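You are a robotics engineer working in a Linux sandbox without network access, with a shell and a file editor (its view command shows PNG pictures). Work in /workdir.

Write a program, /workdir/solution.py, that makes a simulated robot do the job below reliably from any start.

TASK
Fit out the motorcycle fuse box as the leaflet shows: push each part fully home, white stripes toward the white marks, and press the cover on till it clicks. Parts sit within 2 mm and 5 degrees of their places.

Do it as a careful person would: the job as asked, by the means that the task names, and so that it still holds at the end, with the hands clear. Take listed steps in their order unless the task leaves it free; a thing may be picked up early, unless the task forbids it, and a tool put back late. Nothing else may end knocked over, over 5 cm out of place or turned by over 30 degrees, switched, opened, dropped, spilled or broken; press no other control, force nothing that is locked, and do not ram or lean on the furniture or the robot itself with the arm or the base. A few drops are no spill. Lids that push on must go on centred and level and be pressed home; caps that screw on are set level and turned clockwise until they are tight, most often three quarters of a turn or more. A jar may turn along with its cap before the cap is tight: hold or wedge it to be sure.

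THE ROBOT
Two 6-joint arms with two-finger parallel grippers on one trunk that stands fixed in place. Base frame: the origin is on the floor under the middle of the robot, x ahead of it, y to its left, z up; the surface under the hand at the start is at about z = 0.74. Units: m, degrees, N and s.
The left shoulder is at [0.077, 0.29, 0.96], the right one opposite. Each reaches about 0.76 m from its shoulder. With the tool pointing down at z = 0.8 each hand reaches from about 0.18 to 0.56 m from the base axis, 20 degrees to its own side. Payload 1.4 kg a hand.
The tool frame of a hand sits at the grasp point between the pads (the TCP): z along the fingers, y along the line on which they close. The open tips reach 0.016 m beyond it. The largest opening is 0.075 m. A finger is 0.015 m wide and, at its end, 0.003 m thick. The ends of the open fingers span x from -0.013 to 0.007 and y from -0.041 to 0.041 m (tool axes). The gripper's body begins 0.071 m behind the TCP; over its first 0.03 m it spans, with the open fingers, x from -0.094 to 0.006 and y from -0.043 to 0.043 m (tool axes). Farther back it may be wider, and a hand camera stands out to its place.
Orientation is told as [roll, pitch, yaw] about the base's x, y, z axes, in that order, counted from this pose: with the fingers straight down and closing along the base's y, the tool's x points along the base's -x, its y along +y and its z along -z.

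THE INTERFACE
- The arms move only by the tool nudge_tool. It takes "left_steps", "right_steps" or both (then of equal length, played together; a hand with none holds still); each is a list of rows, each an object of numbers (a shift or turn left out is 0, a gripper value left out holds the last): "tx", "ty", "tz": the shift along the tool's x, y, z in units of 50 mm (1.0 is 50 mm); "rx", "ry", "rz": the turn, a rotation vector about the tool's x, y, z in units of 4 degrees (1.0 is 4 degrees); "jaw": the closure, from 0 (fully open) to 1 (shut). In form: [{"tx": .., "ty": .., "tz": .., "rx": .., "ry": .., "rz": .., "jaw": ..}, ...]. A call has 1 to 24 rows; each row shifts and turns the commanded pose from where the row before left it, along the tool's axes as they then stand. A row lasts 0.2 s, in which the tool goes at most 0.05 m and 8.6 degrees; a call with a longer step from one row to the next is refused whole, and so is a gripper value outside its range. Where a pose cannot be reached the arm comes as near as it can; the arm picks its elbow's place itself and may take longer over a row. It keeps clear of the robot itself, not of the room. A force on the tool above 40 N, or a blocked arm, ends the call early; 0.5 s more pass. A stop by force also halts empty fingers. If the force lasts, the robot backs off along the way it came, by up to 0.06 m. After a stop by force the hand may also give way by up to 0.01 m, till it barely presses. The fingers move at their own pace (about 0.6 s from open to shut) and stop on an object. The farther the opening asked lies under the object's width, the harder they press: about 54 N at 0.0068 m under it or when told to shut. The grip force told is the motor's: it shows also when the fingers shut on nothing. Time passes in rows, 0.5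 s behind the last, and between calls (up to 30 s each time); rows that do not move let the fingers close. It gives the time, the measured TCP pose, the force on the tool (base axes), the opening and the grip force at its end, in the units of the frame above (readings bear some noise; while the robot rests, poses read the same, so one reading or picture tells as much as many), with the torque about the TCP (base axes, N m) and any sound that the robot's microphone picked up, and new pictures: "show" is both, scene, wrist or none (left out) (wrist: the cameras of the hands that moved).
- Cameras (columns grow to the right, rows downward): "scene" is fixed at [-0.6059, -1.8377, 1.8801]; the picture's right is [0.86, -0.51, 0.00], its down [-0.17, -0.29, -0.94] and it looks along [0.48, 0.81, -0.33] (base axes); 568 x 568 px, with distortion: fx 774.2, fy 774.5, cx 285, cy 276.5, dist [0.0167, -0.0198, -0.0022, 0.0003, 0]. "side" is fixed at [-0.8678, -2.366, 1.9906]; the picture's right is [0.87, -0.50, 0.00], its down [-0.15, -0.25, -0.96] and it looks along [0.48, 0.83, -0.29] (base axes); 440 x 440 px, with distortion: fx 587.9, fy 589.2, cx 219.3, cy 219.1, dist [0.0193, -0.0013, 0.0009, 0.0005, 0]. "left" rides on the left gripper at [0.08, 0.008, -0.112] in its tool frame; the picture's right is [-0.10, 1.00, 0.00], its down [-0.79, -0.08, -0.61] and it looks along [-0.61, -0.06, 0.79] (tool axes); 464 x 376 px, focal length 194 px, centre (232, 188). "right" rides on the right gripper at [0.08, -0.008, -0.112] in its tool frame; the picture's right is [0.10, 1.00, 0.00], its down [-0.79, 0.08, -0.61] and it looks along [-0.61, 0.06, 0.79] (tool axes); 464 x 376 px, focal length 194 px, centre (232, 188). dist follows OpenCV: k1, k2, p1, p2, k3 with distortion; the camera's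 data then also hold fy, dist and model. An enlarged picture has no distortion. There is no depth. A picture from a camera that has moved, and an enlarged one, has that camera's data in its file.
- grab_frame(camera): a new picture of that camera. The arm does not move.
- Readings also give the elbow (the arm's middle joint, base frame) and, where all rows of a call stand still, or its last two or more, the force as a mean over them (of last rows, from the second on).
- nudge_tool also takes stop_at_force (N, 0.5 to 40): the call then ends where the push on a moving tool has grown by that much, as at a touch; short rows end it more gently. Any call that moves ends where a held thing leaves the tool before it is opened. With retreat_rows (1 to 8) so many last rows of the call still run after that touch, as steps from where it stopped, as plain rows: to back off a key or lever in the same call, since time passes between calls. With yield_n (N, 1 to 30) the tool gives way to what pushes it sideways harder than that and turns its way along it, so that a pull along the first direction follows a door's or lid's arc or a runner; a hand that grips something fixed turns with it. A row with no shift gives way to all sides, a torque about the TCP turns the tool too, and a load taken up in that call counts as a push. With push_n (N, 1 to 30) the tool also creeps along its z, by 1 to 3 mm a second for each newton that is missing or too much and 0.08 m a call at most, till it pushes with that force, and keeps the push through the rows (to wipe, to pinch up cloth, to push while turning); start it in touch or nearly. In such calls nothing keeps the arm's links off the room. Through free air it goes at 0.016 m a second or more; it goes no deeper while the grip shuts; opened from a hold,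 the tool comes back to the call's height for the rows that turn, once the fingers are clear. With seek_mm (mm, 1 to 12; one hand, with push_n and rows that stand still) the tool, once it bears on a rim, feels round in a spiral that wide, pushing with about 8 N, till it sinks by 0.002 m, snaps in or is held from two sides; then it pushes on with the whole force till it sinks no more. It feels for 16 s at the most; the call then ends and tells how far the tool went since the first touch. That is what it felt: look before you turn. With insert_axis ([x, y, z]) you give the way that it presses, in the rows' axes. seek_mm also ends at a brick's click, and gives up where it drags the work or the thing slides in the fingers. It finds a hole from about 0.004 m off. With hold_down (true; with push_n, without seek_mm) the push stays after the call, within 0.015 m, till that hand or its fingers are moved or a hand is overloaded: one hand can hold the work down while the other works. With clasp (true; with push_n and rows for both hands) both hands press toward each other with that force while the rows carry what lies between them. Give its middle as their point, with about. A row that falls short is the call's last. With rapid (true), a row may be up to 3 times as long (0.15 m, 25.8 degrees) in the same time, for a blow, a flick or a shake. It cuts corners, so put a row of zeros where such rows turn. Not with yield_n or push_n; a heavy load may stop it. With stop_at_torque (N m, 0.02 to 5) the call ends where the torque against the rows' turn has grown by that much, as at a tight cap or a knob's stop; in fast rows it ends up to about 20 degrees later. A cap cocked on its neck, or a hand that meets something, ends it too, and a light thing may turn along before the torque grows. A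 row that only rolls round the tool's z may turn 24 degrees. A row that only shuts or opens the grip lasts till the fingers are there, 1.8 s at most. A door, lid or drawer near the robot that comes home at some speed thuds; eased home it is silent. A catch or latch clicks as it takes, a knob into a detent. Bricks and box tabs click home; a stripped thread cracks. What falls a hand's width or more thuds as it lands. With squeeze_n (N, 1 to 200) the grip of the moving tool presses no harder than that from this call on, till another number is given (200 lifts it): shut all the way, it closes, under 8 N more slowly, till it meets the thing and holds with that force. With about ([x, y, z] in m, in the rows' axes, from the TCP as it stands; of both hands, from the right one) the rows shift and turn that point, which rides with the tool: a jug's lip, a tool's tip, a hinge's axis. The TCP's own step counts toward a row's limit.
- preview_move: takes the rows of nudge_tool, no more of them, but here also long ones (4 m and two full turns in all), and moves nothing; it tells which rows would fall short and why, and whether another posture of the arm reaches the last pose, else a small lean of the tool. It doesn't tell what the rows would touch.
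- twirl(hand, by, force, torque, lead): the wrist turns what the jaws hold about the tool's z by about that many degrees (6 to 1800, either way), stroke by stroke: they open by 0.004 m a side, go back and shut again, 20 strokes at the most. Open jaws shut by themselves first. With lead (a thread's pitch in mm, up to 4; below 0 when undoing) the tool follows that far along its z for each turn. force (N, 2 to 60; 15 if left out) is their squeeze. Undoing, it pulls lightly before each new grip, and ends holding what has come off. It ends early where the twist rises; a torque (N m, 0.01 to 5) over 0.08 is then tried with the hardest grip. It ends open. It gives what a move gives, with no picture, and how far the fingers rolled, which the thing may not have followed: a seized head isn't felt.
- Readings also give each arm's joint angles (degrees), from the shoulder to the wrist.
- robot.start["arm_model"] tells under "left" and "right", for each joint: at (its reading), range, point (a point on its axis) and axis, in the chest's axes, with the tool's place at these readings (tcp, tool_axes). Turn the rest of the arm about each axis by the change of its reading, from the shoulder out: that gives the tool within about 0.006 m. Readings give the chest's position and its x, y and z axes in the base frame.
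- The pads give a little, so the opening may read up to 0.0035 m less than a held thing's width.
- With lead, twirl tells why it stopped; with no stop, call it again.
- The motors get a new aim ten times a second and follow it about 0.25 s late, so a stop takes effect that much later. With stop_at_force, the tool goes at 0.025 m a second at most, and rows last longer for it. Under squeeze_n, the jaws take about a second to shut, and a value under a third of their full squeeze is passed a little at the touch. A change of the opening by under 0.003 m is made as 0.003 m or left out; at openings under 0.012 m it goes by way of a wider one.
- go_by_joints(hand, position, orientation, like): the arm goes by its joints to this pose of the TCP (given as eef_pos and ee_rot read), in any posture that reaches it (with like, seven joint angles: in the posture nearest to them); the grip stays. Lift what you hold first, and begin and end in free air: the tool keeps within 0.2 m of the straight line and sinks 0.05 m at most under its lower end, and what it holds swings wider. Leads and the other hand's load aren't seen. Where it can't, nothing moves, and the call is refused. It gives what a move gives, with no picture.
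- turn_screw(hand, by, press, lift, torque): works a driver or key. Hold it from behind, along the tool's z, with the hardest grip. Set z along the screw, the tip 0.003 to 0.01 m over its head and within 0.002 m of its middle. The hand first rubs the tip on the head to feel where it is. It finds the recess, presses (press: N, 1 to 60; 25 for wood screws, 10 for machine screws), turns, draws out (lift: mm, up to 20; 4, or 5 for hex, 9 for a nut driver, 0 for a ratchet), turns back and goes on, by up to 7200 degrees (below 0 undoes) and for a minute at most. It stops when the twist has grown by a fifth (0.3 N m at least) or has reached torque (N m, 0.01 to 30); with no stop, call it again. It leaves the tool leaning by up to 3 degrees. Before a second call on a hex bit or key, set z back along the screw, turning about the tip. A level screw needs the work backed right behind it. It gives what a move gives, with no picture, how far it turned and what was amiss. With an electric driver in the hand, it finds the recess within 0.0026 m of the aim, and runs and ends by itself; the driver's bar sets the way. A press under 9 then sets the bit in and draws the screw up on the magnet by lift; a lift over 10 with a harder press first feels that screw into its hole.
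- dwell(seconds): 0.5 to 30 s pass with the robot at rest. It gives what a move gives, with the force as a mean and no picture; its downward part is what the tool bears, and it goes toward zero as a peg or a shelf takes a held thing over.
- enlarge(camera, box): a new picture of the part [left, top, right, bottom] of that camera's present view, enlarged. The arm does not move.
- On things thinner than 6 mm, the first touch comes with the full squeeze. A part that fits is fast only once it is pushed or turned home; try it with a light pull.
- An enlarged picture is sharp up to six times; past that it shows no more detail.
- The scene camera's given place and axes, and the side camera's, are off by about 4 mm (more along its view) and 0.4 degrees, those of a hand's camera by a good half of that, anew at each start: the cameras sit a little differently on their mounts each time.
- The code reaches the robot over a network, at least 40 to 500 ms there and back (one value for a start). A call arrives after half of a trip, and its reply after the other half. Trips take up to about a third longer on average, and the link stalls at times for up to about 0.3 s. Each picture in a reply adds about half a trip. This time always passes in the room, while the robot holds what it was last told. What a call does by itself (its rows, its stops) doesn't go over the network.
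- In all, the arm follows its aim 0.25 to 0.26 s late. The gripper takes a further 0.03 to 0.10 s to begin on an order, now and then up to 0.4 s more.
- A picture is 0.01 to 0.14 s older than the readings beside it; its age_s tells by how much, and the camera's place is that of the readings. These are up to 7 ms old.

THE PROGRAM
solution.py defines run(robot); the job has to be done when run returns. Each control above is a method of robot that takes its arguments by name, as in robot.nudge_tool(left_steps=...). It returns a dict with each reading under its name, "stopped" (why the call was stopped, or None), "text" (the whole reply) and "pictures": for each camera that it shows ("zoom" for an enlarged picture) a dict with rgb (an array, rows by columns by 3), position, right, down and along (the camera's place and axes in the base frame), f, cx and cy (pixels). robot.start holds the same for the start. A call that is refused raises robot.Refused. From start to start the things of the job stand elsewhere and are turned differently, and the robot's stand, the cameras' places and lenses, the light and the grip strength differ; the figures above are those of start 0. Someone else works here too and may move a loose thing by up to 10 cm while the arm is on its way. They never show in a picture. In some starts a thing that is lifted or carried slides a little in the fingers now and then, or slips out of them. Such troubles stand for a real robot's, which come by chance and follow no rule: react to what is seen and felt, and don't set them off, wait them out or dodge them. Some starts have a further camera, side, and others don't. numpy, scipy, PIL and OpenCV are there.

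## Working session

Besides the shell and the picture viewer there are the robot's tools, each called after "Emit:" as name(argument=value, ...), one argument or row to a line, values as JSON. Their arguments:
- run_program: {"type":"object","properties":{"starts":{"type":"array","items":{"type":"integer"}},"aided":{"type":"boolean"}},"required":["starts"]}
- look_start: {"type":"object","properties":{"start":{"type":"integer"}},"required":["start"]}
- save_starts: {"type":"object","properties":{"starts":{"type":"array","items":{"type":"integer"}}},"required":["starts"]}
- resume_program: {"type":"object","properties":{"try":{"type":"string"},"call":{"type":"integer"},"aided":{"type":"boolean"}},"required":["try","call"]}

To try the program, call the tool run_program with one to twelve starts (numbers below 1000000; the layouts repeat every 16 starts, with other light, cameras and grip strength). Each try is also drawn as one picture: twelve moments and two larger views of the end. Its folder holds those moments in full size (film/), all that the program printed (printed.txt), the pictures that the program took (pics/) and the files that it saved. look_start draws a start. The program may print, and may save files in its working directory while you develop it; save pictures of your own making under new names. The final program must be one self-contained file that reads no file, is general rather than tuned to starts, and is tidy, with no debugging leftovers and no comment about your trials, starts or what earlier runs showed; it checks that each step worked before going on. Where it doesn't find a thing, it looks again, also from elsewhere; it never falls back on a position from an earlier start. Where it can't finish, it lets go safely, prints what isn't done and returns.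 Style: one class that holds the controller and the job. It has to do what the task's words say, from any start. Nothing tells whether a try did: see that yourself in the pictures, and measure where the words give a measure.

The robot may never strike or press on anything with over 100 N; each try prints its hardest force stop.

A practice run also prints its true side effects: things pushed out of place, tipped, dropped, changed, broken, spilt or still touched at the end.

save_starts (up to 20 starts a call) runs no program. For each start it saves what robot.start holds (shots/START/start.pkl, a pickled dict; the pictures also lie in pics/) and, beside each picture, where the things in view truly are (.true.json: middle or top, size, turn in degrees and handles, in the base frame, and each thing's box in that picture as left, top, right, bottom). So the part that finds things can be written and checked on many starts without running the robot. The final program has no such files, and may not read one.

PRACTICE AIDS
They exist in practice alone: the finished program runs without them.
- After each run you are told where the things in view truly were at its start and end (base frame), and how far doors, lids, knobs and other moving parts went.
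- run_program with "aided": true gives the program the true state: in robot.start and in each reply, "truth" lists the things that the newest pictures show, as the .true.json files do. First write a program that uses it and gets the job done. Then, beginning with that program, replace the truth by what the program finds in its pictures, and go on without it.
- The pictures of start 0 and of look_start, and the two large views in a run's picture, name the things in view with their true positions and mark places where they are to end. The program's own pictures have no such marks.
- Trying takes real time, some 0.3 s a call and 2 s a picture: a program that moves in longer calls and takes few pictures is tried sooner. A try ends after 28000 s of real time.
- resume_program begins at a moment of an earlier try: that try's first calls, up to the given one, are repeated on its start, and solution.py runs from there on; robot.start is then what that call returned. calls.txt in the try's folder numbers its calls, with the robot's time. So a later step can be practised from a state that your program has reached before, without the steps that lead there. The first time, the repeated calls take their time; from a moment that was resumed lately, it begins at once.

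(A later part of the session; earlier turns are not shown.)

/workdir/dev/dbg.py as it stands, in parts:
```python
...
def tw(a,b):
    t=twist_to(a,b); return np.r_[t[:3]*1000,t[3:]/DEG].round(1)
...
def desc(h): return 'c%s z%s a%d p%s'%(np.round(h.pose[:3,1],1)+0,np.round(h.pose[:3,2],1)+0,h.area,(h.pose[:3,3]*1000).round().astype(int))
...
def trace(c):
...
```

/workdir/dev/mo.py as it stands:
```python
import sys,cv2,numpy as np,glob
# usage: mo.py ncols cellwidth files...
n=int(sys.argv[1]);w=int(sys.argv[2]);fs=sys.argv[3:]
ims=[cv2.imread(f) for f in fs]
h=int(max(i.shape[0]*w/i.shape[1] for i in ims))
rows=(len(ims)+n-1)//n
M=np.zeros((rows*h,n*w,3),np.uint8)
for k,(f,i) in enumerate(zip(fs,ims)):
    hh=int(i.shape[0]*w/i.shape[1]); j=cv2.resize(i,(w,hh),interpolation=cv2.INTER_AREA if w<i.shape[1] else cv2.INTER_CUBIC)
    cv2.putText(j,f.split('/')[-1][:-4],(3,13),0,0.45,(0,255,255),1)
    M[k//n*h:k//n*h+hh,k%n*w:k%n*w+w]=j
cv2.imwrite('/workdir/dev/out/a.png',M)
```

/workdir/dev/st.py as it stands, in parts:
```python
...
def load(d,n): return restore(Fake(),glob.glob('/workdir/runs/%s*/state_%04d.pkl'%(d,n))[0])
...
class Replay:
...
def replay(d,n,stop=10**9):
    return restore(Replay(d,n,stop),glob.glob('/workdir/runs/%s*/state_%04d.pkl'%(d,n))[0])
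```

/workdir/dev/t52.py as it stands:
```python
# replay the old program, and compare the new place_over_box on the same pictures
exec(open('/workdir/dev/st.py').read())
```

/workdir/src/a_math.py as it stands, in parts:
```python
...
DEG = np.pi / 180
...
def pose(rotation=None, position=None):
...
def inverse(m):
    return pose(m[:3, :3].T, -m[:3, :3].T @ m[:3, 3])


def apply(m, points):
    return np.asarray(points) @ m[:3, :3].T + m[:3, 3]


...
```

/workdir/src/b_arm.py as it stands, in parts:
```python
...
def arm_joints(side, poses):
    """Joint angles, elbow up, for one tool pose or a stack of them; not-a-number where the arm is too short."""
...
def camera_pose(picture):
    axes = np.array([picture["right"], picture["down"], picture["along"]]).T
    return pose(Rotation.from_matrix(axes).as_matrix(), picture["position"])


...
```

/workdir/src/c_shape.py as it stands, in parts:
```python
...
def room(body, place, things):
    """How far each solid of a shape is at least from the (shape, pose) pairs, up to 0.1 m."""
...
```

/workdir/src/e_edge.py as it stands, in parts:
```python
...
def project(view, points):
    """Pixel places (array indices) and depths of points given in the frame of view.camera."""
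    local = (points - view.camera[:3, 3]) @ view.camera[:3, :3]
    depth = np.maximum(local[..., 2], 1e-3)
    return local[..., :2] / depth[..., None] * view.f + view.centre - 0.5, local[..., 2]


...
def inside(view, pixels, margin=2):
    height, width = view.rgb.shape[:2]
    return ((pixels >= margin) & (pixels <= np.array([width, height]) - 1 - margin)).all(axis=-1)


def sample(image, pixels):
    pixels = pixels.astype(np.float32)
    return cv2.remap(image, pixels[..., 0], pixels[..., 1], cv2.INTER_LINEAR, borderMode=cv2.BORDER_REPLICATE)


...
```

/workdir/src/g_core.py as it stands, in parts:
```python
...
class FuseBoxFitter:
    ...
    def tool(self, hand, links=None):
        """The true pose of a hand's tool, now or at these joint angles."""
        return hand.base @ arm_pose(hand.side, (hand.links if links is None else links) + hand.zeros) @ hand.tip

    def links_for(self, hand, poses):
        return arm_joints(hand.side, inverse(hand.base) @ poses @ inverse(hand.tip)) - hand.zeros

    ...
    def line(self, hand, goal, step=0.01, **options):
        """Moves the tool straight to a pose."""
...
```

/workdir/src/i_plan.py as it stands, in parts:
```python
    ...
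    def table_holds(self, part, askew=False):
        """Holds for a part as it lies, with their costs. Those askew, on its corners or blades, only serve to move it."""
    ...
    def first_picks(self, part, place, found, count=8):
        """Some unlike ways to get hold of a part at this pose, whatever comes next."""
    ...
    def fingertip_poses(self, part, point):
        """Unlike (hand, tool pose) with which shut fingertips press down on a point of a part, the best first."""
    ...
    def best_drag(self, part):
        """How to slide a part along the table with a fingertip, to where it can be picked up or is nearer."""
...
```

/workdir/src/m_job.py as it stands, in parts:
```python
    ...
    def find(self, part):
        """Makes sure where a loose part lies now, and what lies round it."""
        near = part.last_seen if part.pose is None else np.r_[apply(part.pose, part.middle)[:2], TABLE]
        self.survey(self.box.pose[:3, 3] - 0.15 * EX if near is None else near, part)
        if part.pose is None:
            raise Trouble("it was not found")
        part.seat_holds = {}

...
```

Emit:
run_program(
  starts=[113,115,117,119,120,121,122,123,124,125,126,127],
)

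```text
start 113: the program ran to its end; ended at 2179 s after 1234 calls; force stops 0; side effects: none; picture: runs/036_start113/film.png
truly, at the start (base frame, m): red blade fuse middle [0.494, 0.195, 0.742], turned -45.0 degrees; green blade fuse middle [0.436, 0.206, 0.742], turned 146.0 degrees; blue blade fuse middle [0.435, 0.034, 0.742], turned -157.0 degrees; orange blade fuse middle [0.393, 0.008, 0.742], turned -108.0 degrees; yellow blade fuse middle [0.326, 0.086, 0.742], turned -91.0 degrees; purple blade fuse middle [0.588, 0.495, 0.742], turned -82.0 degrees; black relay middle [0.686, -0.206, 0.754], turned 66.0 degrees; black relay middle [0.689, 0.014, 0.754], turned -58.0 degrees; black relay middle [0.376, -0.327, 0.754], turned -136.0 degrees; flasher can middle [0.32, 0.161, 0.755], turned -173.0 degrees; ignition module middle [0.59, -0.25, 0.772], turned -90.0 degrees; brown diode middle [0.38, 0.358, 0.746], turned -161.0 degrees; clear fuse cover middle [0.356, -0.097, 0.752], turned -126.0 degrees; relay holder middle [0.545, -0.25, 0.748], turned -90.0 degrees; fuse holder middle [0.535, 0.31, 0.748], turned -90.0 degrees
truly, at the end (base frame, m): red blade fuse middle [0.51, 0.095, 0.777], turned -90.0 degrees; green blade fuse middle [0.51, 0.069, 0.777], turned 90.0 degrees; blue blade fuse middle [0.51, 0.043, 0.777], turned 90.0 degrees; orange blade fuse middle [0.51, 0.017, 0.777], turned 90.0 degrees; yellow blade fuse middle [0.51, -0.009, 0.777], turned 90.0 degrees; purple blade fuse middle [0.51, -0.035, 0.777], turned -90.0 degrees; black relay middle [0.562, 0.105, 0.782], turned -90.0 degrees; black relay middle [0.562, 0.055, 0.783], turned -91.0 degrees; black relay middle [0.562, 0.005, 0.782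], turned -90.0 degrees; flasher can middle [0.562, -0.045, 0.786], turned -89.0 degrees; ignition module middle [0.614, 0.07, 0.791], turned -90.0 degrees; brown diode middle [0.614, -0.02, 0.779], turned 90.0 degrees; clear fuse cover middle [0.51, 0.03, 0.779], turned -90.0 degrees; fuse holder middle [0.535, 0.31, 0.748], turned -90.0 degrees; relay holder middle [0.545, -0.249, 0.748], turned -90.0 degrees
yellow fuse: the fingers missed the part
yellow fuse: the arm fell short
All parts are home and the cover is on.

start 115: the program ran to its end; ended at 2922 s after 1845 calls; force stops 1, the hardest at 59 N; side effects: none; picture: runs/036_start115/film.png
truly, at the start (base frame, m): red blade fuse middle [0.704, 0.081, 0.742], turned -62.0 degrees; green blade fuse middle [0.582, 0.05, 0.742], turned -175.0 degrees; blue blade fuse middle [0.538, 0.041, 0.742], turned 165.0 degrees; orange blade fuse middle [0.401, -0.084, 0.742], turned -102.0 degrees; yellow blade fuse middle [0.456, 0.078, 0.742], turned -3.0 degrees; purple blade fuse middle [0.691, 0.037, 0.742], turned -101.0 degrees; black relay middle [0.426, -0.208, 0.754], turned 127.0 degrees; black relay middle [0.44, -0.442, 0.754], turned 75.0 degrees; black relay middle [0.621, -0.549, 0.754], turned 157.0 degrees; flasher can middle [0.357, 0.235, 0.755], turned -94.0 degrees; ignition module middle [0.44, -0.299, 0.752], turned 96.0 degrees; brown diode middle [0.481, 0.257, 0.746], turned -145.0 degrees; clear fuse cover middle [0.339, -0.114, 0.752], turned -95.0 degrees; fuse holder middle [0.585, 0.16, 0.748], turned -90.0 degrees; relay holder middle [0.595, -0.4, 0.748], turned -90.0 degrees
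truly, at the end (base frame, m): red blade fuse middle [0.56, -0.055, 0.777], turned 90.0 degrees; green blade fuse middle [0.56, -0.081, 0.777], turned 90.0 degrees; blue blade fuse middle [0.56, -0.107, 0.777], turned 90.0 degrees; orange blade fuse middle [0.56, -0.133, 0.777], turned -90.0 degrees; yellow blade fuse middle [0.56, -0.159, 0.777], turned 90.0 degrees; purple blade fuse middle [0.56, -0.185, 0.777], turned 90.0 degrees; black relay middle [0.612, -0.045, 0.782], turned -90.0 degrees; black relay middle [0.612, -0.096, 0.783], turned -90.0 degrees; black relay middle [0.612, -0.145, 0.782], turned -90.0 degrees; flasher can middle [0.612, -0.195, 0.786], turned -90.0 degrees; ignition module middle [0.665, -0.08, 0.79], turned -90.0 degrees; brown diode middle [0.664, -0.17, 0.779], turned -90.0 degrees; clear fuse cover middle [0.56, -0.12, 0.779], turned -90.0 degrees; relay holder middle [0.595, -0.4, 0.748], turned -90.0 degrees
green fuse: stopped in row 19 (left hand): the arm was blocked (arm near the other
blue fuse: it does not go down
yellow fuse: it does not go down
purple fuse: it is out of reach
cover: it does not go down
cover: stopped in row 3 (right hand): the force on the tool passed its limit 
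All parts are home and the cover is on.

start 117: the program ran to its end; ended at 2281 s after 1427 calls; force stops 0; side effects: none; picture: runs/036_start117/film.png
truly, at the start (base frame, m): green blade fuse middle [0.423, -0.144, 0.742], turned 58.0 degrees; orange blade fuse middle [0.364, -0.112, 0.742], turned -145.0 degrees; yellow blade fuse middle [0.485, -0.014, 0.742], turned -122.0 degrees; purple blade fuse middle [0.245, -0.032, 0.742], turned 147.0 degrees; black relay middle [0.401, -0.365, 0.754], turned 49.0 degrees; black relay middle [0.435, -0.429, 0.754], turned -84.0 degrees; black relay middle [0.375, -0.215, 0.754], turned 156.0 degrees; flasher can middle [0.496, 0.255, 0.755], turned 137.0 degrees; ignition module middle [0.314, -0.303, 0.752], turned -101.0 degrees; brown diode middle [0.543, 0.011, 0.746], turned -134.0 degrees; clear fuse cover middle [0.362, -0.015, 0.752], turned -4.0 degrees; fuse holder middle [0.535, 0.11, 0.748], turned -90.0 degrees
truly, at the end (base frame, m): red blade fuse middle [0.51, -0.105, 0.777], turned 90.0 degrees; green blade fuse middle [0.51, -0.131, 0.777], turned 90.0 degrees; blue blade fuse middle [0.51, -0.157, 0.777], turned -90.0 degrees; orange blade fuse middle [0.51, -0.183, 0.777], turned -90.0 degrees; yellow blade fuse middle [0.51, -0.209, 0.777], turned 90.0 degrees; purple blade fuse middle [0.51, -0.235, 0.777], turned 90.0 degrees; black relay middle [0.562, -0.145, 0.782], turned -90.0 degrees; black relay middle [0.562, -0.195, 0.782], turned -90.0 degrees; black relay middle [0.562, -0.095, 0.782], turned -90.0 degrees; flasher can middle [0.562, -0.245, 0.786], turned -90.0 degrees; ignition module middle [0.614, -0.13, 0.79], turned -90.0 degrees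; brown diode middle [0.614, -0.22, 0.779], turned -90.0 degrees; clear fuse cover middle [0.51, -0.17, 0.779], turned 90.0 degrees; relay holder middle [0.545, -0.45, 0.748], turned -90.0 degrees
blue fuse: the fingers missed the part
All parts are home and the cover is on.

start 119: the program ran to its end; ended at 2515 s after 1476 calls; force stops 3, the hardest at 43 N; side effects: none; picture: runs/036_start119/film.png
truly, at the start (base frame, m): red blade fuse middle [0.551, 0.095, 0.742], turned -38.0 degrees; green blade fuse middle [0.623, 0.106, 0.742], turned -33.0 degrees; blue blade fuse middle [0.485, 0.319, 0.742], turned -52.0 degrees; orange blade fuse middle [0.36, 0.194, 0.742], turned 46.0 degrees; yellow blade fuse middle [0.518, 0.133, 0.742], turned 118.0 degrees; purple blade fuse middle [0.691, 0.062, 0.742], turned 97.0 degrees; black relay middle [0.329, -0.209, 0.754], turned 33.0 degrees; black relay middle [0.682, -0.103, 0.754], turned 122.0 degrees; black relay middle [0.69, -0.3, 0.754], turned -45.0 degrees; flasher can middle [0.302, 0.261, 0.755], turned -141.0 degrees; ignition module middle [0.38, -0.353, 0.752], turned -168.0 degrees; brown diode middle [0.484, 0.078, 0.746], turned 55.0 degrees; clear fuse cover middle [0.382, -0.046, 0.752], turned 108.0 degrees; fuse holder middle [0.535, 0.21, 0.748], turned -90.0 degrees; relay holder middle [0.545, -0.35, 0.748], turned -90.0 degrees
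truly, at the end (base frame, m): red blade fuse middle [0.51, -0.005, 0.777], turned 90.0 degrees; green blade fuse middle [0.51, -0.031, 0.777], turned 90.0 degrees; blue blade fuse middle [0.51, -0.057, 0.777], turned 90.0 degrees; orange blade fuse middle [0.51, -0.083, 0.777], turned 90.0 degrees; yellow blade fuse middle [0.51, -0.109, 0.777], turned 90.0 degrees; purple blade fuse middle [0.51, -0.135, 0.777], turned 90.0 degrees; black relay middle [0.562, 0.005, 0.782], turned -90.0 degrees; black relay middle [0.562, -0.045, 0.782], turned -90.0 degrees; black relay middle [0.562, -0.095, 0.782], turned -90.0 degrees; flasher can middle [0.562, -0.145, 0.786], turned -90.0 degrees; ignition module middle [0.614, -0.03, 0.791], turned -90.0 degrees; brown diode middle [0.614, -0.12, 0.779], turned -90.0 degrees; clear fuse cover middle [0.51, -0.07, 0.779], turned -90.0 degrees; relay holder middle [0.545, -0.35, 0.748], turned -90.0 degrees; fuse holder middle [0.535, 0.21, 0.748], turned -90.0 degrees
diode: the fingers missed the part
diode: the fingers missed the part
diode: the fingers missed the part
diode: out of reach
diode: it does not go down
diode: it does not go down
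diode: it does not go down
fan relay: the part is not where it was
All parts are home and the cover is on.

start 120: the program ran to its end; ended at 1809 s after 1253 calls; force stops 0; side effects: none; picture: runs/036_start120/film.png
truly, at the start (base frame, m): red blade fuse middle [0.409, 0.067, 0.742], turned -39.0 degrees; green blade fuse middle [0.417, 0.324, 0.742], turned 110.0 degrees; blue blade fuse middle [0.453, 0.121, 0.742], turned -90.0 degrees; orange blade fuse middle [0.415, 0.008, 0.742], turned -92.0 degrees; yellow blade fuse middle [0.411, 0.152, 0.742], turned 65.0 degrees; purple blade fuse middle [0.494, 0.072, 0.742], turned 108.0 degrees; black relay middle [0.57, -0.219, 0.754], turned 179.0 degrees; black relay middle [0.673, -0.324, 0.754], turned -57.0 degrees; black relay middle [0.297, -0.166, 0.754], turned 151.0 degrees; flasher can middle [0.353, 0.18, 0.755], turned -24.0 degrees; ignition module middle [0.445, -0.205, 0.754], turned -9.0 degrees; brown diode middle [0.686, -0.091, 0.746], turned -84.0 degrees; clear fuse cover middle [0.345, -0.086, 0.752], turned 174.0 degrees; fuse holder middle [0.535, 0.21, 0.748], turned -90.0 degrees; relay holder middle [0.545, -0.35, 0.748], turned -90.0 degrees
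truly, at the end (base frame, m): red blade fuse middle [0.51, -0.005, 0.778], turned -90.0 degrees; green blade fuse middle [0.511, -0.031, 0.778], turned -90.0 degrees; blue blade fuse middle [0.51, -0.057, 0.777], turned -90.0 degrees; orange blade fuse middle [0.51, -0.083, 0.777], turned 90.0 degrees; yellow blade fuse middle [0.51, -0.109, 0.777], turned -90.0 degrees; purple blade fuse middle [0.51, -0.135, 0.777], turned -90.0 degrees; black relay middle [0.562, -0.045, 0.782], turned -90.0 degrees; black relay middle [0.562, -0.095, 0.782], turned -90.0 degrees; black relay middle [0.562, 0.005, 0.782], turned -90.0 degrees; flasher can middle [0.562, -0.145, 0.786], turned -90.0 degrees; ignition module middle [0.615, -0.03, 0.79], turned -90.0 degrees; clear fuse cover middle [0.51, -0.07, 0.779], turned 90.0 degrees; relay holder middle [0.545, -0.35, 0.748], turned -90.0 degrees; fuse holder middle [0.535, 0.21, 0.748], turned -90.0 degrees
All parts are home and the cover is on.

start 121: the program ran to its end; ended at 1641 s after 1135 calls; force stops 0; side effects: none; picture: runs/036_start121/film.png
truly, at the start (base frame, m): red blade fuse middle [0.317, 0.035, 0.742], turned 125.0 degrees; green blade fuse middle [0.313, 0.206, 0.742], turned 102.0 degrees; blue blade fuse middle [0.595, 0.292, 0.742], turned 23.0 degrees; orange blade fuse middle [0.643, 0.189, 0.742], turned -121.0 degrees; yellow blade fuse middle [0.47, 0.372, 0.742], turned 176.0 degrees; purple blade fuse middle [0.426, 0.027, 0.742], turned 145.0 degrees; black relay middle [0.538, 0.073, 0.754], turned -95.0 degrees; black relay middle [0.565, -0.475, 0.754], turned -10.0 degrees; black relay middle [0.327, -0.295, 0.754], turned 143.0 degrees; flasher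 can middle [0.683, 0.32, 0.755], turned -33.0 degrees; ignition module middle [0.498, -0.276, 0.752], turned -67.0 degrees; brown diode middle [0.638, 0.102, 0.746], turned 100.0 degrees; clear fuse cover middle [0.352, -0.115, 0.752], turned -124.0 degrees; fuse holder middle [0.535, 0.21, 0.748], turned -90.0 degrees
truly, at the end (base frame, m): red blade fuse middle [0.51, -0.005, 0.777], turned 90.0 degrees; green blade fuse middle [0.51, -0.031, 0.777], turned -90.0 degrees; blue blade fuse middle [0.51, -0.057, 0.777], turned 90.0 degrees; orange blade fuse middle [0.51, -0.083, 0.777], turned -90.0 degrees; yellow blade fuse middle [0.51, -0.109, 0.777], turned -90.0 degrees; purple blade fuse middle [0.51, -0.135, 0.777], turned -90.0 degrees; black relay middle [0.562, 0.005, 0.782], turned -89.0 degrees; black relay middle [0.561, -0.096, 0.783], turned -90.0 degrees; black relay middle [0.562, -0.045, 0.782], turned -91.0 degrees; flasher can middle [0.562, -0.145, 0.786], turned -90.0 degrees; ignition module middle [0.614, -0.03, 0.791], turned -90.0 degrees; brown diode middle [0.614, -0.12, 0.779], turned -90.0 degrees; clear fuse cover middle [0.51, -0.07, 0.779], turned 90.0 degrees; relay holder middle [0.609, -0.335, 0.748], turned -94.0 degrees; fuse holder middle [0.535, 0.21, 0.748], turned -90.0 degrees
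All parts are home and the cover is on.

start 122: the program ran to its end; ended at 2790 s after 1717 calls; force stops 0; side effects: none; picture: runs/036_start122/film.png
truly, at the start (base frame, m): red blade fuse middle [0.358, 0.131, 0.742], turned -10.0 degrees; green blade fuse middle [0.463, 0.211, 0.742], turned -52.0 degrees; blue blade fuse middle [0.355, 0.077, 0.742], turned 153.0 degrees; orange blade fuse middle [0.57, 0.218, 0.742], turned -165.0 degrees; yellow blade fuse middle [0.562, 0.259, 0.742], turned -133.0 degrees; black relay middle [0.39, -0.327, 0.754], turned -41.0 degrees; black relay middle [0.521, -0.332, 0.754], turned -158.0 degrees; flasher can middle [0.353, -0.056, 0.755], turned 30.0 degrees; ignition module middle [0.34, -0.507, 0.752], turned 102.0 degrees; brown diode middle [0.701, 0.114, 0.746], turned 175.0 degrees; clear fuse cover middle [0.324, -0.236, 0.752], turned -4.0 degrees; relay holder middle [0.545, -0.45, 0.748], turned -90.0 degrees
truly, at the end (base frame, m): red blade fuse middle [0.51, -0.105, 0.777], turned -90.0 degrees; green blade fuse middle [0.51, -0.131, 0.777], turned -90.0 degrees; blue blade fuse middle [0.51, -0.157, 0.777], turned 90.0 degrees; orange blade fuse middle [0.51, -0.183, 0.777], turned -90.0 degrees; yellow blade fuse middle [0.51, -0.209, 0.777], turned -90.0 degrees; purple blade fuse middle [0.51, -0.235, 0.777], turned 90.0 degrees; black relay middle [0.562, -0.195, 0.782], turned -90.0 degrees; black relay middle [0.562, -0.095, 0.782], turned -90.0 degrees; black relay middle [0.562, -0.145, 0.783], turned -90.0 degrees; flasher can middle [0.562, -0.245, 0.786], turned -89.0 degrees; ignition module middle [0.614, -0.13, 0.791], turned -90.0 degrees;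 brown diode middle [0.614, -0.22, 0.779], turned 89.0 degrees; clear fuse cover middle [0.51, -0.17, 0.779], turned -90.0 degrees; relay holder middle [0.545, -0.45, 0.748], turned -90.0 degrees
start relay: the fingers missed the part
lights relay: the part is not where it was
fan relay: the fingers missed the part
All parts are home and the cover is on.

start 123: the program ran to its end; ended at 1927 s after 1323 calls; force stops 1, the hardest at 40 N; side effects: none; picture: runs/036_start123/film.png
truly, at the start (base frame, m): red blade fuse middle [0.443, 0.061, 0.742], turned -118.0 degrees; green blade fuse middle [0.344, 0.252, 0.742], turned -153.0 degrees; blue blade fuse middle [0.682, 0.123, 0.742], turned -58.0 degrees; orange blade fuse middle [0.676, 0.193, 0.742], turned 48.0 degrees; yellow blade fuse middle [0.617, 0.154, 0.742], turned 6.0 degrees; purple blade fuse middle [0.37, 0.051, 0.742], turned -153.0 degrees; black relay middle [0.459, -0.389, 0.754], turned 122.0 degrees; black relay middle [0.494, -0.184, 0.754], turned -164.0 degrees; black relay middle [0.525, -0.467, 0.754], turned 45.0 degrees; flasher can middle [0.512, 0.4, 0.755], turned 93.0 degrees; ignition module middle [0.409, -0.299, 0.752], turned -159.0 degrees; brown diode middle [0.688, -0.065, 0.746], turned 67.0 degrees; clear fuse cover middle [0.353, -0.089, 0.752], turned -98.0 degrees; fuse holder middle [0.535, 0.26, 0.748], turned -90.0 degrees; relay holder middle [0.545, -0.3, 0.748], turned -90.0 degrees
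truly, at the end (base frame, m): red blade fuse middle [0.51, 0.045, 0.777], turned 90.0 degrees; green blade fuse middle [0.51, 0.019, 0.777], turned 90.0 degrees; blue blade fuse middle [0.51, -0.007, 0.777], turned 90.0 degrees; orange blade fuse middle [0.51, -0.033, 0.777], turned 90.0 degrees; yellow blade fuse middle [0.51, -0.059, 0.777], turned -90.0 degrees; purple blade fuse middle [0.51, -0.085, 0.777], turned -90.0 degrees; black relay middle [0.562, 0.054, 0.783], turned -89.0 degrees; black relay middle [0.562, 0.005, 0.782], turned -91.0 degrees; black relay middle [0.562, -0.045, 0.782], turned -91.0 degrees; flasher can middle [0.562, -0.095, 0.786], turned -89.0 degrees; ignition module middle [0.614, 0.019, 0.791], turned -90.0 degrees; brown diode middle [0.614, -0.07, 0.779], turned 91.0 degrees; clear fuse cover middle [0.51, -0.02, 0.779], turned -90.0 degrees; fuse holder middle [0.529, 0.261, 0.748], turned -92.0 degrees; relay holder middle [0.546, -0.299, 0.748], turned -90.0 degrees
blue fuse: the fingers missed the part
yellow fuse: the arm fell short
All parts are home and the cover is on.

start 124: the program ran to its end; ended at 2916 s after 1952 calls; force stops 2, the hardest at 40 N; side effects: none; picture: runs/036_start124/film.png
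truly, at the start (base frame, m): red blade fuse middle [0.39, 0.21, 0.742], turned -137.0 degrees; green blade fuse middle [0.677, 0.136, 0.742], turned -23.0 degrees; blue blade fuse middle [0.423, 0.038, 0.742], turned 47.0 degrees; orange blade fuse middle [0.323, 0.273, 0.742], turned -141.0 degrees; yellow blade fuse middle [0.368, 0.004, 0.742], turned -89.0 degrees; purple blade fuse middle [0.651, 0.085, 0.742], turned 82.0 degrees; black relay middle [0.704, -0.309, 0.754], turned -179.0 degrees; black relay middle [0.404, -0.154, 0.754], turned -38.0 degrees; black relay middle [0.41, -0.289, 0.754], turned -155.0 degrees; flasher can middle [0.489, 0.051, 0.758], turned 77.0 degrees; ignition module middle [0.647, -0.481, 0.752], turned -46.0 degrees; brown diode middle [0.604, 0.079, 0.746], turned -138.0 degrees; clear fuse cover middle [0.314, -0.128, 0.752], turned 87.0 degrees; fuse holder middle [0.535, 0.21, 0.748], turned -90.0 degrees
truly, at the end (base frame, m): red blade fuse middle [0.51, -0.005, 0.777], turned 90.0 degrees; green blade fuse middle [0.51, -0.031, 0.777], turned -90.0 degrees; blue blade fuse middle [0.51, -0.057, 0.777], turned 90.0 degrees; orange blade fuse middle [0.51, -0.083, 0.777], turned -90.0 degrees; yellow blade fuse middle [0.51, -0.109, 0.777], turned 90.0 degrees; purple blade fuse middle [0.51, -0.135, 0.777], turned -90.0 degrees; black relay middle [0.782, -0.29, 0.754], turned 155.0 degrees; black relay middle [0.562, 0.005, 0.782], turned -90.0 degrees; black relay middle [0.562, -0.045, 0.783], turned -90.0 degrees; flasher can middle [0.562, -0.145, 0.786], turned -90.0 degrees; ignition module middle [0.614, -0.03, 0.79], turned -90.0 degrees; brown diode middle [0.614, -0.12, 0.779], turned -91.0 degrees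; clear fuse cover middle [0.51, -0.07, 0.779], turned 90.0 degrees; relay holder middle [0.545, -0.35, 0.748], turned -90.0 degrees; fuse holder middle [0.535, 0.21, 0.748], turned -90.0 degrees
fan relay: the part is not where it was
fan relay: the fingers missed the part
fan relay: it was not found
fan relay: it is out of reach
fan relay: it is out of reach
fan relay: it is out of reach
fan relay: it was not found
fan relay: it is out of reach
fan relay: it is out of reach
fan relay: it is out of reach
blue fuse: the fingers missed the part
fan relay: it is out of reach
fan relay: it is out of reach
fan relay: it is out of reach
fan relay: it is out of reach
Not done: fan relay

start 125: the program ran to its end; ended at 2502 s after 1478 calls; force stops 0; side effects: none; picture: runs/036_start125/film.png
truly, at the start (base frame, m): red blade fuse middle [0.355, 0.164, 0.742], turned 51.0 degrees; green blade fuse middle [0.357, 0.286, 0.742], turned -112.0 degrees; blue blade fuse middle [0.492, 0.196, 0.742], turned 143.0 degrees; orange blade fuse middle [0.333, 0.077, 0.742], turned 79.0 degrees; yellow blade fuse middle [0.41, 0.168, 0.742], turned 104.0 degrees; purple blade fuse middle [0.668, -0.038, 0.742], turned -161.0 degrees; black relay middle [0.385, -0.06, 0.754], turned -78.0 degrees; black relay middle [0.764, -0.064, 0.754], turned 29.0 degrees; black relay middle [0.48, -0.404, 0.754], turned -23.0 degrees; flasher can middle [0.585, 0.21, 0.755], turned -134.0 degrees; ignition module middle [0.616, -0.432, 0.752], turned 49.0 degrees; brown diode middle [0.412, 0.074, 0.746], turned 29.0 degrees; clear fuse cover middle [0.304, -0.169, 0.752], turned 70.0 degrees; relay holder middle [0.545, -0.25, 0.748], turned -90.0 degrees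; fuse holder middle [0.535, 0.31, 0.748], turned -90.0 degrees
truly, at the end (base frame, m): red blade fuse middle [0.51, 0.095, 0.777], turned -90.0 degrees; green blade fuse middle [0.51, 0.069, 0.777], turned -90.0 degrees; blue blade fuse middle [0.51, 0.043, 0.777], turned -90.0 degrees; orange blade fuse middle [0.51, 0.017, 0.777], turned 90.0 degrees; yellow blade fuse middle [0.51, -0.009, 0.777], turned 90.0 degrees; purple blade fuse middle [0.51, -0.035, 0.777], turned 90.0 degrees; black relay middle [0.562, 0.105, 0.782], turned -90.0 degrees; black relay middle [0.562, 0.055, 0.782], turned -90.0 degrees; black relay middle [0.562, 0.005, 0.782], turned -90.0 degrees; flasher can middle [0.562, -0.045, 0.786], turned -90.0 degrees; ignition module middle [0.614, 0.07, 0.791], turned -90.0 degrees; brown diode middle [0.614, -0.02, 0.779], turned -90.0 degrees; clear fuse cover middle [0.51, 0.03, 0.779], turned 90.0 degrees; fuse holder middle [0.535, 0.31, 0.748], turned -90.0 degrees; relay holder middle [0.545, -0.25, 0.748], turned -90.0 degrees
fan relay: the part is not where it was
flasher: it lies turned in the fingers
cover: it does not go down
cover: it does not go down
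All parts are home and the cover is on.

start 126: the program ran to its end; ended at 2202 s after 1463 calls; force stops 0; side effects: none; picture: runs/036_start126/film.png
truly, at the start (base frame, m): red blade fuse middle [0.66, 0.265, 0.742], turned 164.0 degrees; green blade fuse middle [0.447, 0.199, 0.742], turned -169.0 degrees; blue blade fuse middle [0.593, 0.183, 0.742], turned -72.0 degrees; orange blade fuse middle [0.366, 0.114, 0.742], turned 54.0 degrees; yellow blade fuse middle [0.4, 0.194, 0.742], turned 100.0 degrees; purple blade fuse middle [0.546, 0.184, 0.742], turned -149.0 degrees; black relay middle [0.67, -0.011, 0.754], turned -73.0 degrees; black relay middle [0.391, 0.005, 0.754], turned -10.0 degrees; black relay middle [0.66, -0.163, 0.754], turned 28.0 degrees; flasher can middle [0.327, 0.26, 0.755], turned 26.0 degrees; ignition module middle [0.451, -0.399, 0.752], turned 67.0 degrees; brown diode middle [0.404, 0.054, 0.746], turned -124.0 degrees; clear fuse cover middle [0.353, -0.228, 0.752], turned 81.0 degrees; fuse holder middle [0.535, 0.31, 0.748], turned -90.0 degrees; relay holder middle [0.545, -0.25, 0.748], turned -90.0 degrees
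truly, at the end (base frame, m): red blade fuse middle [0.51, 0.095, 0.777], turned 90.0 degrees; green blade fuse middle [0.51, 0.069, 0.777], turned 90.0 degrees; blue blade fuse middle [0.51, 0.043, 0.777], turned -90.0 degrees; orange blade fuse middle [0.51, 0.017, 0.777], turned -90.0 degrees; yellow blade fuse middle [0.51, -0.009, 0.777], turned 90.0 degrees; purple blade fuse middle [0.51, -0.035, 0.777], turned 90.0 degrees; black relay middle [0.562, 0.005, 0.783], turned -90.0 degrees; black relay middle [0.562, 0.105, 0.783], turned -90.0 degrees; black relay middle [0.562, 0.055, 0.782], turned -90.0 degrees; flasher can middle [0.562, -0.045, 0.786], turned -90.0 degrees; ignition module middle [0.614, 0.07, 0.79], turned -90.0 degrees; brown diode middle [0.614, -0.02, 0.779], turned 90.0 degrees; clear fuse cover middle [0.51, 0.03, 0.779], turned 90.0 degrees; fuse holder middle [0.535, 0.31, 0.748], turned -90.0 degrees; relay holder middle [0.545, -0.25, 0.748], turned -90.0 degrees
ignition module: the part is not where it was
start relay: the part is not where it was
start relay: the part is not where it was
lights relay: the part is not where it was
lights relay: the part is not where it was
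lights relay: the part is not where it was
lights relay: stopped in row 6 (left hand): the held thing left the tool; the comman
orange fuse: the arm fell short
All parts are home and the cover is on.

start 127: the program ran to its end; ended at 3087 s after 1661 calls; force stops 2, the hardest at 41 N; side effects: none; picture: runs/036_start127/film.png
truly, at the start (base frame, m): red blade fuse middle [0.479, 0.109, 0.742], turned 77.0 degrees; green blade fuse middle [0.549, 0.401, 0.742], turned -120.0 degrees; blue blade fuse middle [0.695, 0.181, 0.742], turned 138.0 degrees; orange blade fuse middle [0.628, 0.15, 0.742], turned -136.0 degrees; yellow blade fuse middle [0.471, 0.26, 0.742], turned 7.0 degrees; purple blade fuse middle [0.482, 0.067, 0.742], turned 11.0 degrees; black relay middle [0.435, -0.116, 0.754], turned 176.0 degrees; black relay middle [0.743, -0.382, 0.754], turned -160.0 degrees; black relay middle [0.756, -0.317, 0.754], turned 168.0 degrees; flasher can middle [0.361, 0.144, 0.755], turned -162.0 degrees; ignition module middle [0.715, -0.227, 0.752], turned 8.0 degrees; brown diode middle [0.336, 0.265, 0.746], turned 13.0 degrees; clear fuse cover middle [0.385, -0.014, 0.752], turned 24.0 degrees; fuse holder middle [0.585, 0.26, 0.748], turned -90.0 degrees; relay holder middle [0.595, -0.3, 0.748], turned -90.0 degrees
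truly, at the end (base frame, m): red blade fuse middle [0.56, 0.045, 0.777], turned -90.0 degrees; green blade fuse middle [0.56, 0.019, 0.777], turned -90.0 degrees; blue blade fuse middle [0.56, -0.007, 0.777], turned 90.0 degrees; orange blade fuse middle [0.56, -0.033, 0.777], turned 90.0 degrees; yellow blade fuse middle [0.56, -0.059, 0.777], turned -90.0 degrees; purple blade fuse middle [0.56, -0.085, 0.777], turned -90.0 degrees; black relay middle [0.612, 0.055, 0.783], turned -90.0 degrees; black relay middle [0.612, -0.045, 0.782], turned -90.0 degrees; black relay middle [0.612, 0.005, 0.782], turned -90.0 degrees; flasher can middle [0.612, -0.095, 0.786], turned -90.0 degrees; ignition module middle [0.665, 0.019, 0.791], turned -90.0 degrees; brown diode middle [0.664, -0.07, 0.779], turned -90.0 degrees; clear fuse cover middle [0.56, -0.02, 0.779], turned -90.0 degrees; relay holder middle [0.595, -0.3, 0.748], turned -90.0 degrees; fuse holder middle [0.585, 0.26, 0.748], turned -90.0 degrees
ignition module: it does not go down
ignition module: out of reach
fan relay: the part is not where it was
fan relay: it does not go down
fan relay: the part is not where it was
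fan relay: the part is not where it was
fan relay: the part is not where it was
fan relay: the part is not where it was
cover: the part is not where it was
All parts are home and the cover is on.
```

```bash
cd /workdir; grep -n "fan relay" runs/036_start124/trace.txt | head -8 | cut -c1-160; awk '/## call .* fan relay/{n++} n==1' runs/036_start124/trace.txt | head -34 | cut -c1-170
```

```text
15:  d015 find fan relay [712 -317] s0.95 e82 s0.75 e53 s0.72 e47 n167 up [0 -1 0] z1 True 8s
197:## call 469 fan relay t=723 cpu=99
198:> pick_up @474 fan relay right c[-1 0 0] z[0 0.7 0.7] a423 p[ 0 -3  7] 3.4 [700 -314 755]
200:!! TROUBLE @477 fan relay the part is not where it was fit/fetch/pick_up/come_down_on/track
201:  d101 find fan relay [772 -285] s0.90 e86 s0.79 e68 s0.72 e53 n191 up [0 -1 0] z2 True 4s
202:> pick_up @486 fan relay right c[-1 0 0.2] z[0.1 0.6 0.8] a29 p[ -4 -16 -11] 3.9 [757 -287 756]
208:!! TROUBLE @501 fan relay the fingers missed the part fit/fetch/move/pick_up/close_on
209:!! TROUBLE @600 fan relay it was not found fit/fetch/find
## call 469 fan relay t=723 cpu=99
> pick_up @474 fan relay right c[-1 0 0] z[0 0.7 0.7] a423 p[ 0 -3  7] 3.4 [700 -314 755]
  d100 track s0.18 n238 [4.4 4.2 5.8 1.4 -2.6 2.7]
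!! TROUBLE @477 fan relay the part is not where it was fit/fetch/pick_up/come_down_on/track
  d101 find fan relay [772 -285] s0.90 e86 s0.79 e68 s0.72 e53 n191 up [0 -1 0] z2 True 4s
> pick_up @486 fan relay right c[-1 0 0.2] z[0.1 0.6 0.8] a29 p[ -4 -16 -11] 3.9 [757 -287 756]
  d102 track s0.89 n239 [0.5 0.6 -0.2 0.1 -0.4 0.6]
  d103 track s0.72 n234 [-0.3 1 0.3 0 0.1 0]
  settle [-1.1 -1.1 6] [1.2 -1.1 -0.5] [1.1 1 -0.7] [1 0.9 1.2]
  settle [-0.4 0.7 -3.2] [-0.2 0.7 -2.4] [-0.7 -0.1 -1.9] [-1 -0.3 0.2]
  d104 shut at [0.4 -0.2 -1 -0.7 0 -0.3] [4 0 -2] 40.0
!! TROUBLE @501 fan relay the fingers missed the part fit/fetch/move/pick_up/close_on
!! TROUBLE @600 fan relay it was not found fit/fetch/find
  d105 find fan relay [792 -301] s0.90 e88 s0.80 e69 s0.71 e56 n198 up [0 -1 0] z3 True 2s
> drag @609 fan relay
!! TROUBLE @609 fan relay it is out of reach fit/fetch/drag
  d106 find fan relay [787 -296] s0.91 e86 s0.74 e55 s0.71 e50 n190 up [0 -1 0] z2 True 2s
> drag @656 fan relay
!! TROUBLE @656 fan relay it is out of reach fit/fetch/drag
  d107 find fan relay [786 -298] s0.87 e83 s0.74 e57 s0.71 e53 n199 up [0 -1 0] z4 True 2s
> drag @714 fan relay
!! TROUBLE @714 fan relay it is out of reach fit/fetch/drag
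  d108 find fan relay [746 -394] s0.34 e-20 s0.29 e-25 s0.30 e-25 n197 up [0 0.1 -1] z-1 True 3s
!! TROUBLE @819 fan relay it was not found fit/fetch/find
  d109 find fan relay [792 -303] s0.90 e92 s0.75 e59 s0.69 e47 n205 up [0 -1 0] z4 True 1s
> drag @829 fan relay
!! TROUBLE @829 fan relay it is out of reach fit/fetch/drag
  d110 find fan relay [764 -385] s0.40 e-6 s0.37 e-12 s0.26 e-28 n133 up [0 1 0] z3 True 1s
  d111 find fan relay [788 -306] s0.90 e91 s0.74 e57 s0.66 e46 n205 up [0 -1 0] z2 True 2s
> drag @885 fan relay
!! TROUBLE @885 fan relay it is out of reach fit/fetch/drag
  d112 find fan relay [779 -304] s0.91 e94 s0.76 e62 s0.73 e56 n204 up [0 -1 0] z2 True 2s
> drag @959 fan relay
!! TROUBLE @959 fan relay it is out of reach fit/fetch/drag
```

```bash
cd /workdir && grep "## call" runs/036_start124/trace.txt | tail -3; cat > dev/t53.py <<'E'
exec(open('/workdir/dev/st.py').read())
import re
run='036_start124'; n=int(re.findall(r'## call (\d+) fan relay',open('/workdir/runs/%s/trace.txt'%run).read())[-1])
c=load(run,n); p=c.parts[4]; print(c.box.pose[:3,3],p.pose,p.last_seen)
if p.pose is None:
    c0=replay(run,n); p=c0.parts[4]; c0.find(p); c=c0
print(apply(inverse(c.box.pose),p.pose[:3,3])*1000, 'leaflet',tw(c.box.pose,c.leaflet.pose))
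top=np.r_[apply(p.pose,p.middle)[:2],apply(p.pose,p.body)[:,2].max()]
print(len(c.fingertip_poses(p,top)), room(p.shape,p.pose,c.furniture[2:]).min())
c.furniture.pop(); t=c.fingertip_poses(p,top); print(len(t),[(c.links_for(h,x)/DEG).round() for h,x in t]); print(c.best_drag(p))
for ask in (False,True): print([(f.cost,desc(f.hold)) for f in c.first_picks(p,p.pose,c.table_holds(p,ask))])
E
OMP_NUM_THREADS=1 python3 dev/t53.py; cd runs/036_start124; ls pics/*zoom.png | sort -t/ -k2 -n | awk -F'[/_]' '$2>476 && $2<540' | head -30 | tr '\n' ' '
```

```text
## call 1534 purple fuse t=2306 cpu=263
## call 1618 fan relay t=2424 cpu=271
## call 1851 cover t=2778 cpu=319
[0.56 -0.07 0.74] None [0.79 -0.3 0.74]
[225.06 -219.2 16.26] leaflet [171.9 144.4 0.6 0 -0.1 -2.6]
0 -0.022673728377619218
4 [array([-3, 79, -44, -1, -2, 94]), array([2, 79, -43, -2, 6, -91]), array([1, 78, -43, 0, -16, 104]), array([-1, 78, -43, 0, 20, -101])]
namespace(cost=np.float64(11.51838146036704), hand=namespace(name='right', side=-1, aim=array([[-0.54, 0.4, 0.74, 0.72],
       [0.35, 0.91, -0.23, -0.26],
       [-0.77, 0.14, -0.63, 0.86],
       [0, 0, 0, 1]]), motors=array([0.1, 1.12, -0.76, 0.37, -0.3, 0.42]), links=array([0.1, 1.12, -0.76, 0.37, -0.3, 0.42]), wound=array([0, 0.01, 0, -0.01, -0.01, 0.01]), errors=array([0, 0.01, 0, 0, 0, 0, -0.02, 0, 0, 0.01, -0.02, -0.04, 0, 0, 0, 0, 0, 0]), base=array([[1, 0, 0, 0],
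       [0, 1, 0, 0.01],
       [0, 0, 1, 0],
       [0, 0, 0, 1]]), zeros=array([-0.02, 0, 0, 0.01, -0.02, -0.04]), tip=array([[1, 0, 0, 0],
       [0, 1, 0, 0],
       [0, 0, 1, 0],
       [0, 0, 0, 1]]), sightings=[(array([0.75, 0.29, -0.14, 1.1, -0.29, 0.7]), array([[-0.91, -0.02, 0.42, 0.37],
       [-0.04, 1, -0.02, -0.05],
       [-0.42, -0.04, -0.91, 1],
       [0, 0, 0, 1]]), array([[1.5962e+06, -16218.5, 299651, 8587.58, -295663, 16080.5],
       [-16218.5, 1.50188e+06, -15473.9, 335038, -4923.47, 240393],
       [299651, -15473.9, 1.3105e+06, -36700.6, -297631, 11028.1],
       [8587.58, 335038, -36700.6, 129341, 2668.05, 18865],
       [-295663, -4923.47, -297631, 2668.05, 134743, -3675.92],
       [16080.5, 240393, 11028.1, 18865, -3675.92, 114027]])), (array([0.51, 0.58, -0.3, 0.89, -0.2, 0.59]), array([[-0.89, 0.1, 0.44, 0.49],
       [0.11, 0.99, -0.01, -0.08],
       [-0.44, 0.04, -0.9, 0.94],
       [0, 0, 0, 1]]), array([[3.62313e+06, 17227.8, -93154.3, -5524.61, -122635, -3371.73],
       [17227.8, 3.46033e+06, -18373.8, 131717, 2638.91, 65020.9],
       [-93154.3, -18373.8, 3.7757e+06, 2918.08, -66812, 5351.7],
       [-5524.61, 131717, 2918.08, 193484, -1466.96, -13371.6],
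       [-122635, 2638.91, -66812, -1466.96, 180052, 387.08],
       [-3371.73, 65020.9, 5351.7, -13371.6, 387.08, 208635]])), (array([0.28, 0.14, 1.03, -0.46, 0.41, -1.91]), array([[0.71, -0.4, 0.58, 0.45],
       [-0.7, -0.47, 0.54, -0.16],
       [0.05, -0.79, -0.61, 0.87],
       [0, 0, 0, 1]]), array([[3.70783e+06, 117209, -83847.5, -38198.5, -93516.3, -51663.9],
       [117209, 3.73666e+06, 63633.6, 61168.4, 41281.3, 56469.7],
       [-83847.5, 63633.6, 3.48524e+06, 58332.9, -108828, 4327.6],
       [-38198.5, 61168.4, 58332.9, 189774, -6113.97, -10822.5],
       [-93516.3, 41281.3, -108828, -6113.97, 179365, -9486.9],
       [-51663.9, 56469.7, 4327.6, -10822.5, -9486.9, 203099]])), (array([0.36, 0.12, 1.1, -0.6, 0, 1.91]), array([[-0.14, 0.63, 0.77, 0.42],
       [0.96, -0.09, 0.25, -0.12],
       [0.23, 0.77, -0.59, 0.88],
       [0, 0, 0, 1]]), array([[3.71846e+06, 122458, 86831.7, -18186.2, -33283.4, -40391.3],
       [122458, 3.41281e+06, -67169.9, 123699, 16801.5, 118594],
       [86831.7, -67169.9, 3.41883e+06, 20593.3, -128330, 14229.5],
       [-18186.2, 123699, 20593.3, 190164, -5693.06, -16749.6],
       [-33283.4, 16801.5, -128330, -5693.06, 184677, -1711.6],
       [-40391.3, 118594, 14229.5, -16749.6, -1711.6, 192934]])), (array([0.4, 0.82, -0.76, 1.33, 0.21, -1.7]), array([[0.54, -0.84, 0.07, 0.54],
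       [-0.83, -0.51, 0.24, -0.11],
       [-0.16, -0.19, -0.97, 0.94],
       [0, 0, 0, 1]]), array([[3.39338e+06, 33295.1, -68518.9, -11399.3, -177990, -13876.4],
       [33295.1, 3.61949e+06, -88915.1, 118618, 11771.5, 1623.54],
       [-68518.9, -88915.1, 3.75356e+06, 49379.2, -16183.1, 3020.16],
       [-11399.3, 118618, 49379.2, 187054, -4609.7, 613.23],
       [-177990, 11771.5, -16183.1, -4609.7, 173738, -2559.55],
       [-13876.4, 1623.54, 3020.16, 613.23, -2559.55, 214351]])), (array([-0.16, 1.13, -0.67, 1.37, 0.89, 1.8]), array([[0.48, 0.87, -0.03, 0.56],
       [0.55, -0.28, 0.78, -0.22],
       [0.68, -0.4, -0.62, 0.87],
       [0, 0, 0, 1]]), array([[3.58559e+06, 20310.8, -53473.4, 2519.39, -117374, -61948.8],
       [20310.8, 3.862e+06, 21599.7, 24619.6, 5073.34, 1011.6],
       [-53473.4, 21599.7, 3.41828e+06, 110010, -5198.5, -5497.91],
       [2519.39, 24619.6, 110010, 199479, -2455.2, 1434.05],
       [-117374, 5073.34, -5198.5, -2455.2, 180083, -8697.93],
       [-61948.8, 1011.6, -5497.91, 1434.05, -8697.93, 210184]])), (array([0.97, 0.59, 0.2, 0.4, -0.75, -1.07]), array([[0.16, -0.68, 0.71, 0.43],
       [-0.89, -0.4, -0.19, -0.03],
       [0.42, -0.61, -0.67, 0.88],
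       [0, 0, 0, 1]]), array([[3.77999e+06, -80203.1, -74243.1, 14558.1, -67082.7, 22857.4],
       [-80203.1, 3.4699e+06, 70456.3, 123613, -7588.85, 92926.4],
       [-74243.1, 70456.3, 3.46242e+06, -43924, -123180, -2389.84],
       [14558.1, 123613, -43924, 190951, -1833.15, -15533.5],
       [-67082.7, -7588.85, -123180, -1833.15, 184729, 2384.84],
       [22857.4, 92926.4, -2389.84, -15533.5, 2384.84, 203156]]))], mount=array([[0.1, -0.79, -0.61, 0.08],
       [1, 0.08, 0.06, -0.01],
       [0, -0.61, 0.79, -0.11],
       [0, 0, 0, 1]]), eye=array([[0.1, -0.79, -0.61, 0.08],
       [0.99, 0.08, 0.06, -0.01],
       [0, -0.61, 0.79, -0.11],
       [0, 0, 0, 1]]), table=array([139.71, 131.83, 115.54], dtype=float32), load=None, grasp=array([[-0.98, 0.06, -0.21, 0],
       [0.05, 1, 0.02, 0],
       [0.22, 0.01, -0.98, 0.02],
       [0, 0, 0, 1]]), width=np.float64(0.005400000000000001)), touch=array([[0.12, 0.56, 0.82, 0.78],
       [0.99, -0.07, -0.1, -0.3],
       [0, 0.83, -0.56, 0.78],
       [0, 0, 0, 1]]), shift=array([-0.08, 0, 0]))
[]
[]
pics/477_zoom.png pics/485_zoom.png pics/486_zoom.png pics/489_zoom.png pics/490_zoom.png pics/496_zoom.png pics/497_zoom.png pics/501_zoom.png pics/502_zoom.png pics/506_zoom.png pics/507_zoom.png pics/515_zoom.png pics/516_zoom.png pics/521_zoom.png pics/524_zoom.png pics/530_zoom.png pics/533_zoom.png pics/537_zoom.png pics/539_zoom.png 
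```

```bash
cd /workdir && cat > dev/t54.py <<'E'
exec(open('/workdir/dev/st.py').read())
import re
for run in sys.argv[1:]:
    d=glob.glob('/workdir/runs/%s*'%run)[0]; n=int(re.findall(r'## call (\d+)',open(d+'/trace.txt').read())[0])
    c=load(run,n); R=Replay(run,0); h=c.hands[1]
    g=np.stack(np.broadcast_arrays(np.arange(0.45,-0.05,-0.001)[:,None],np.arange(0.0,-0.65,-0.001),0),-1); G=apply(c.box.pose,g)
    best=[]
    for k,f in R.P.items():
        if R.R[k][1]['camera']!='right' or k>n+700: continue
        p=R.R[k][2]['pictures']['zoom']
        if p['f']>520: continue
        h.links=arm_joints(-1,camera_pose(p)@inverse(h.mount))
        if not np.isfinite(h.links).all(): continue
        v=Record(rgb=np.zeros((376,464,3)),f=p['f'],centre=np.array([p['cx'],p['cy']]),camera=c.tool(h)@h.eye)
        px,dp=project(v,G); ok=inside(v,px)&(dp>0.05)&(dp<0.55)
        best.append((ok[100:290,200:560].mean()/np.linalg.norm(v.camera[:3,3]-G[200,330]),f,px,ok))
    _,f,px,ok=max(best,key=lambda b:b[0]); im=sample(cv2.imread(f),px)*ok[...,None]
    for x in range(0,450,100): cv2.line(im,(0,450-x),(650,450-x),(0,255,255),1)
    for y in range(0,650,100): cv2.line(im,(y,0),(y,500),(0,255,255),1)
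    cv2.rectangle(im,(220,0),(650,450-203),(0,0,255),1)
    cv2.imwrite('/workdir/dev/out/map_%s.png'%run[-3:],im); print(run,f.split('/')[-1],c.box.pose[:2,3])
E
OMP_NUM_THREADS=1 python3 dev/t54.py 036_start124 036_start113 036_start115 036_start117 036_start119 036_start120 036_start121 036_start127 034_start114; cd dev/out; python3 ../mo.py 3 620 map_*.png
```

```text
036_start124 555_zoom.png [0.56 -0.07]
036_start113 299_zoom.png [0.56 0.01]
036_start115 230_zoom.png [0.61 -0.13]
036_start117 214_zoom.png [0.54 -0.16]
036_start119 857_zoom.png [0.56 -0.08]
036_start120 197_zoom.png [0.58 -0.07]
036_start121 124_zoom.png [0.55 -0.1]
036_start127 596_zoom.png [0.6 -0.01]
034_start114 258_zoom.png [0.6 -0.06]
```

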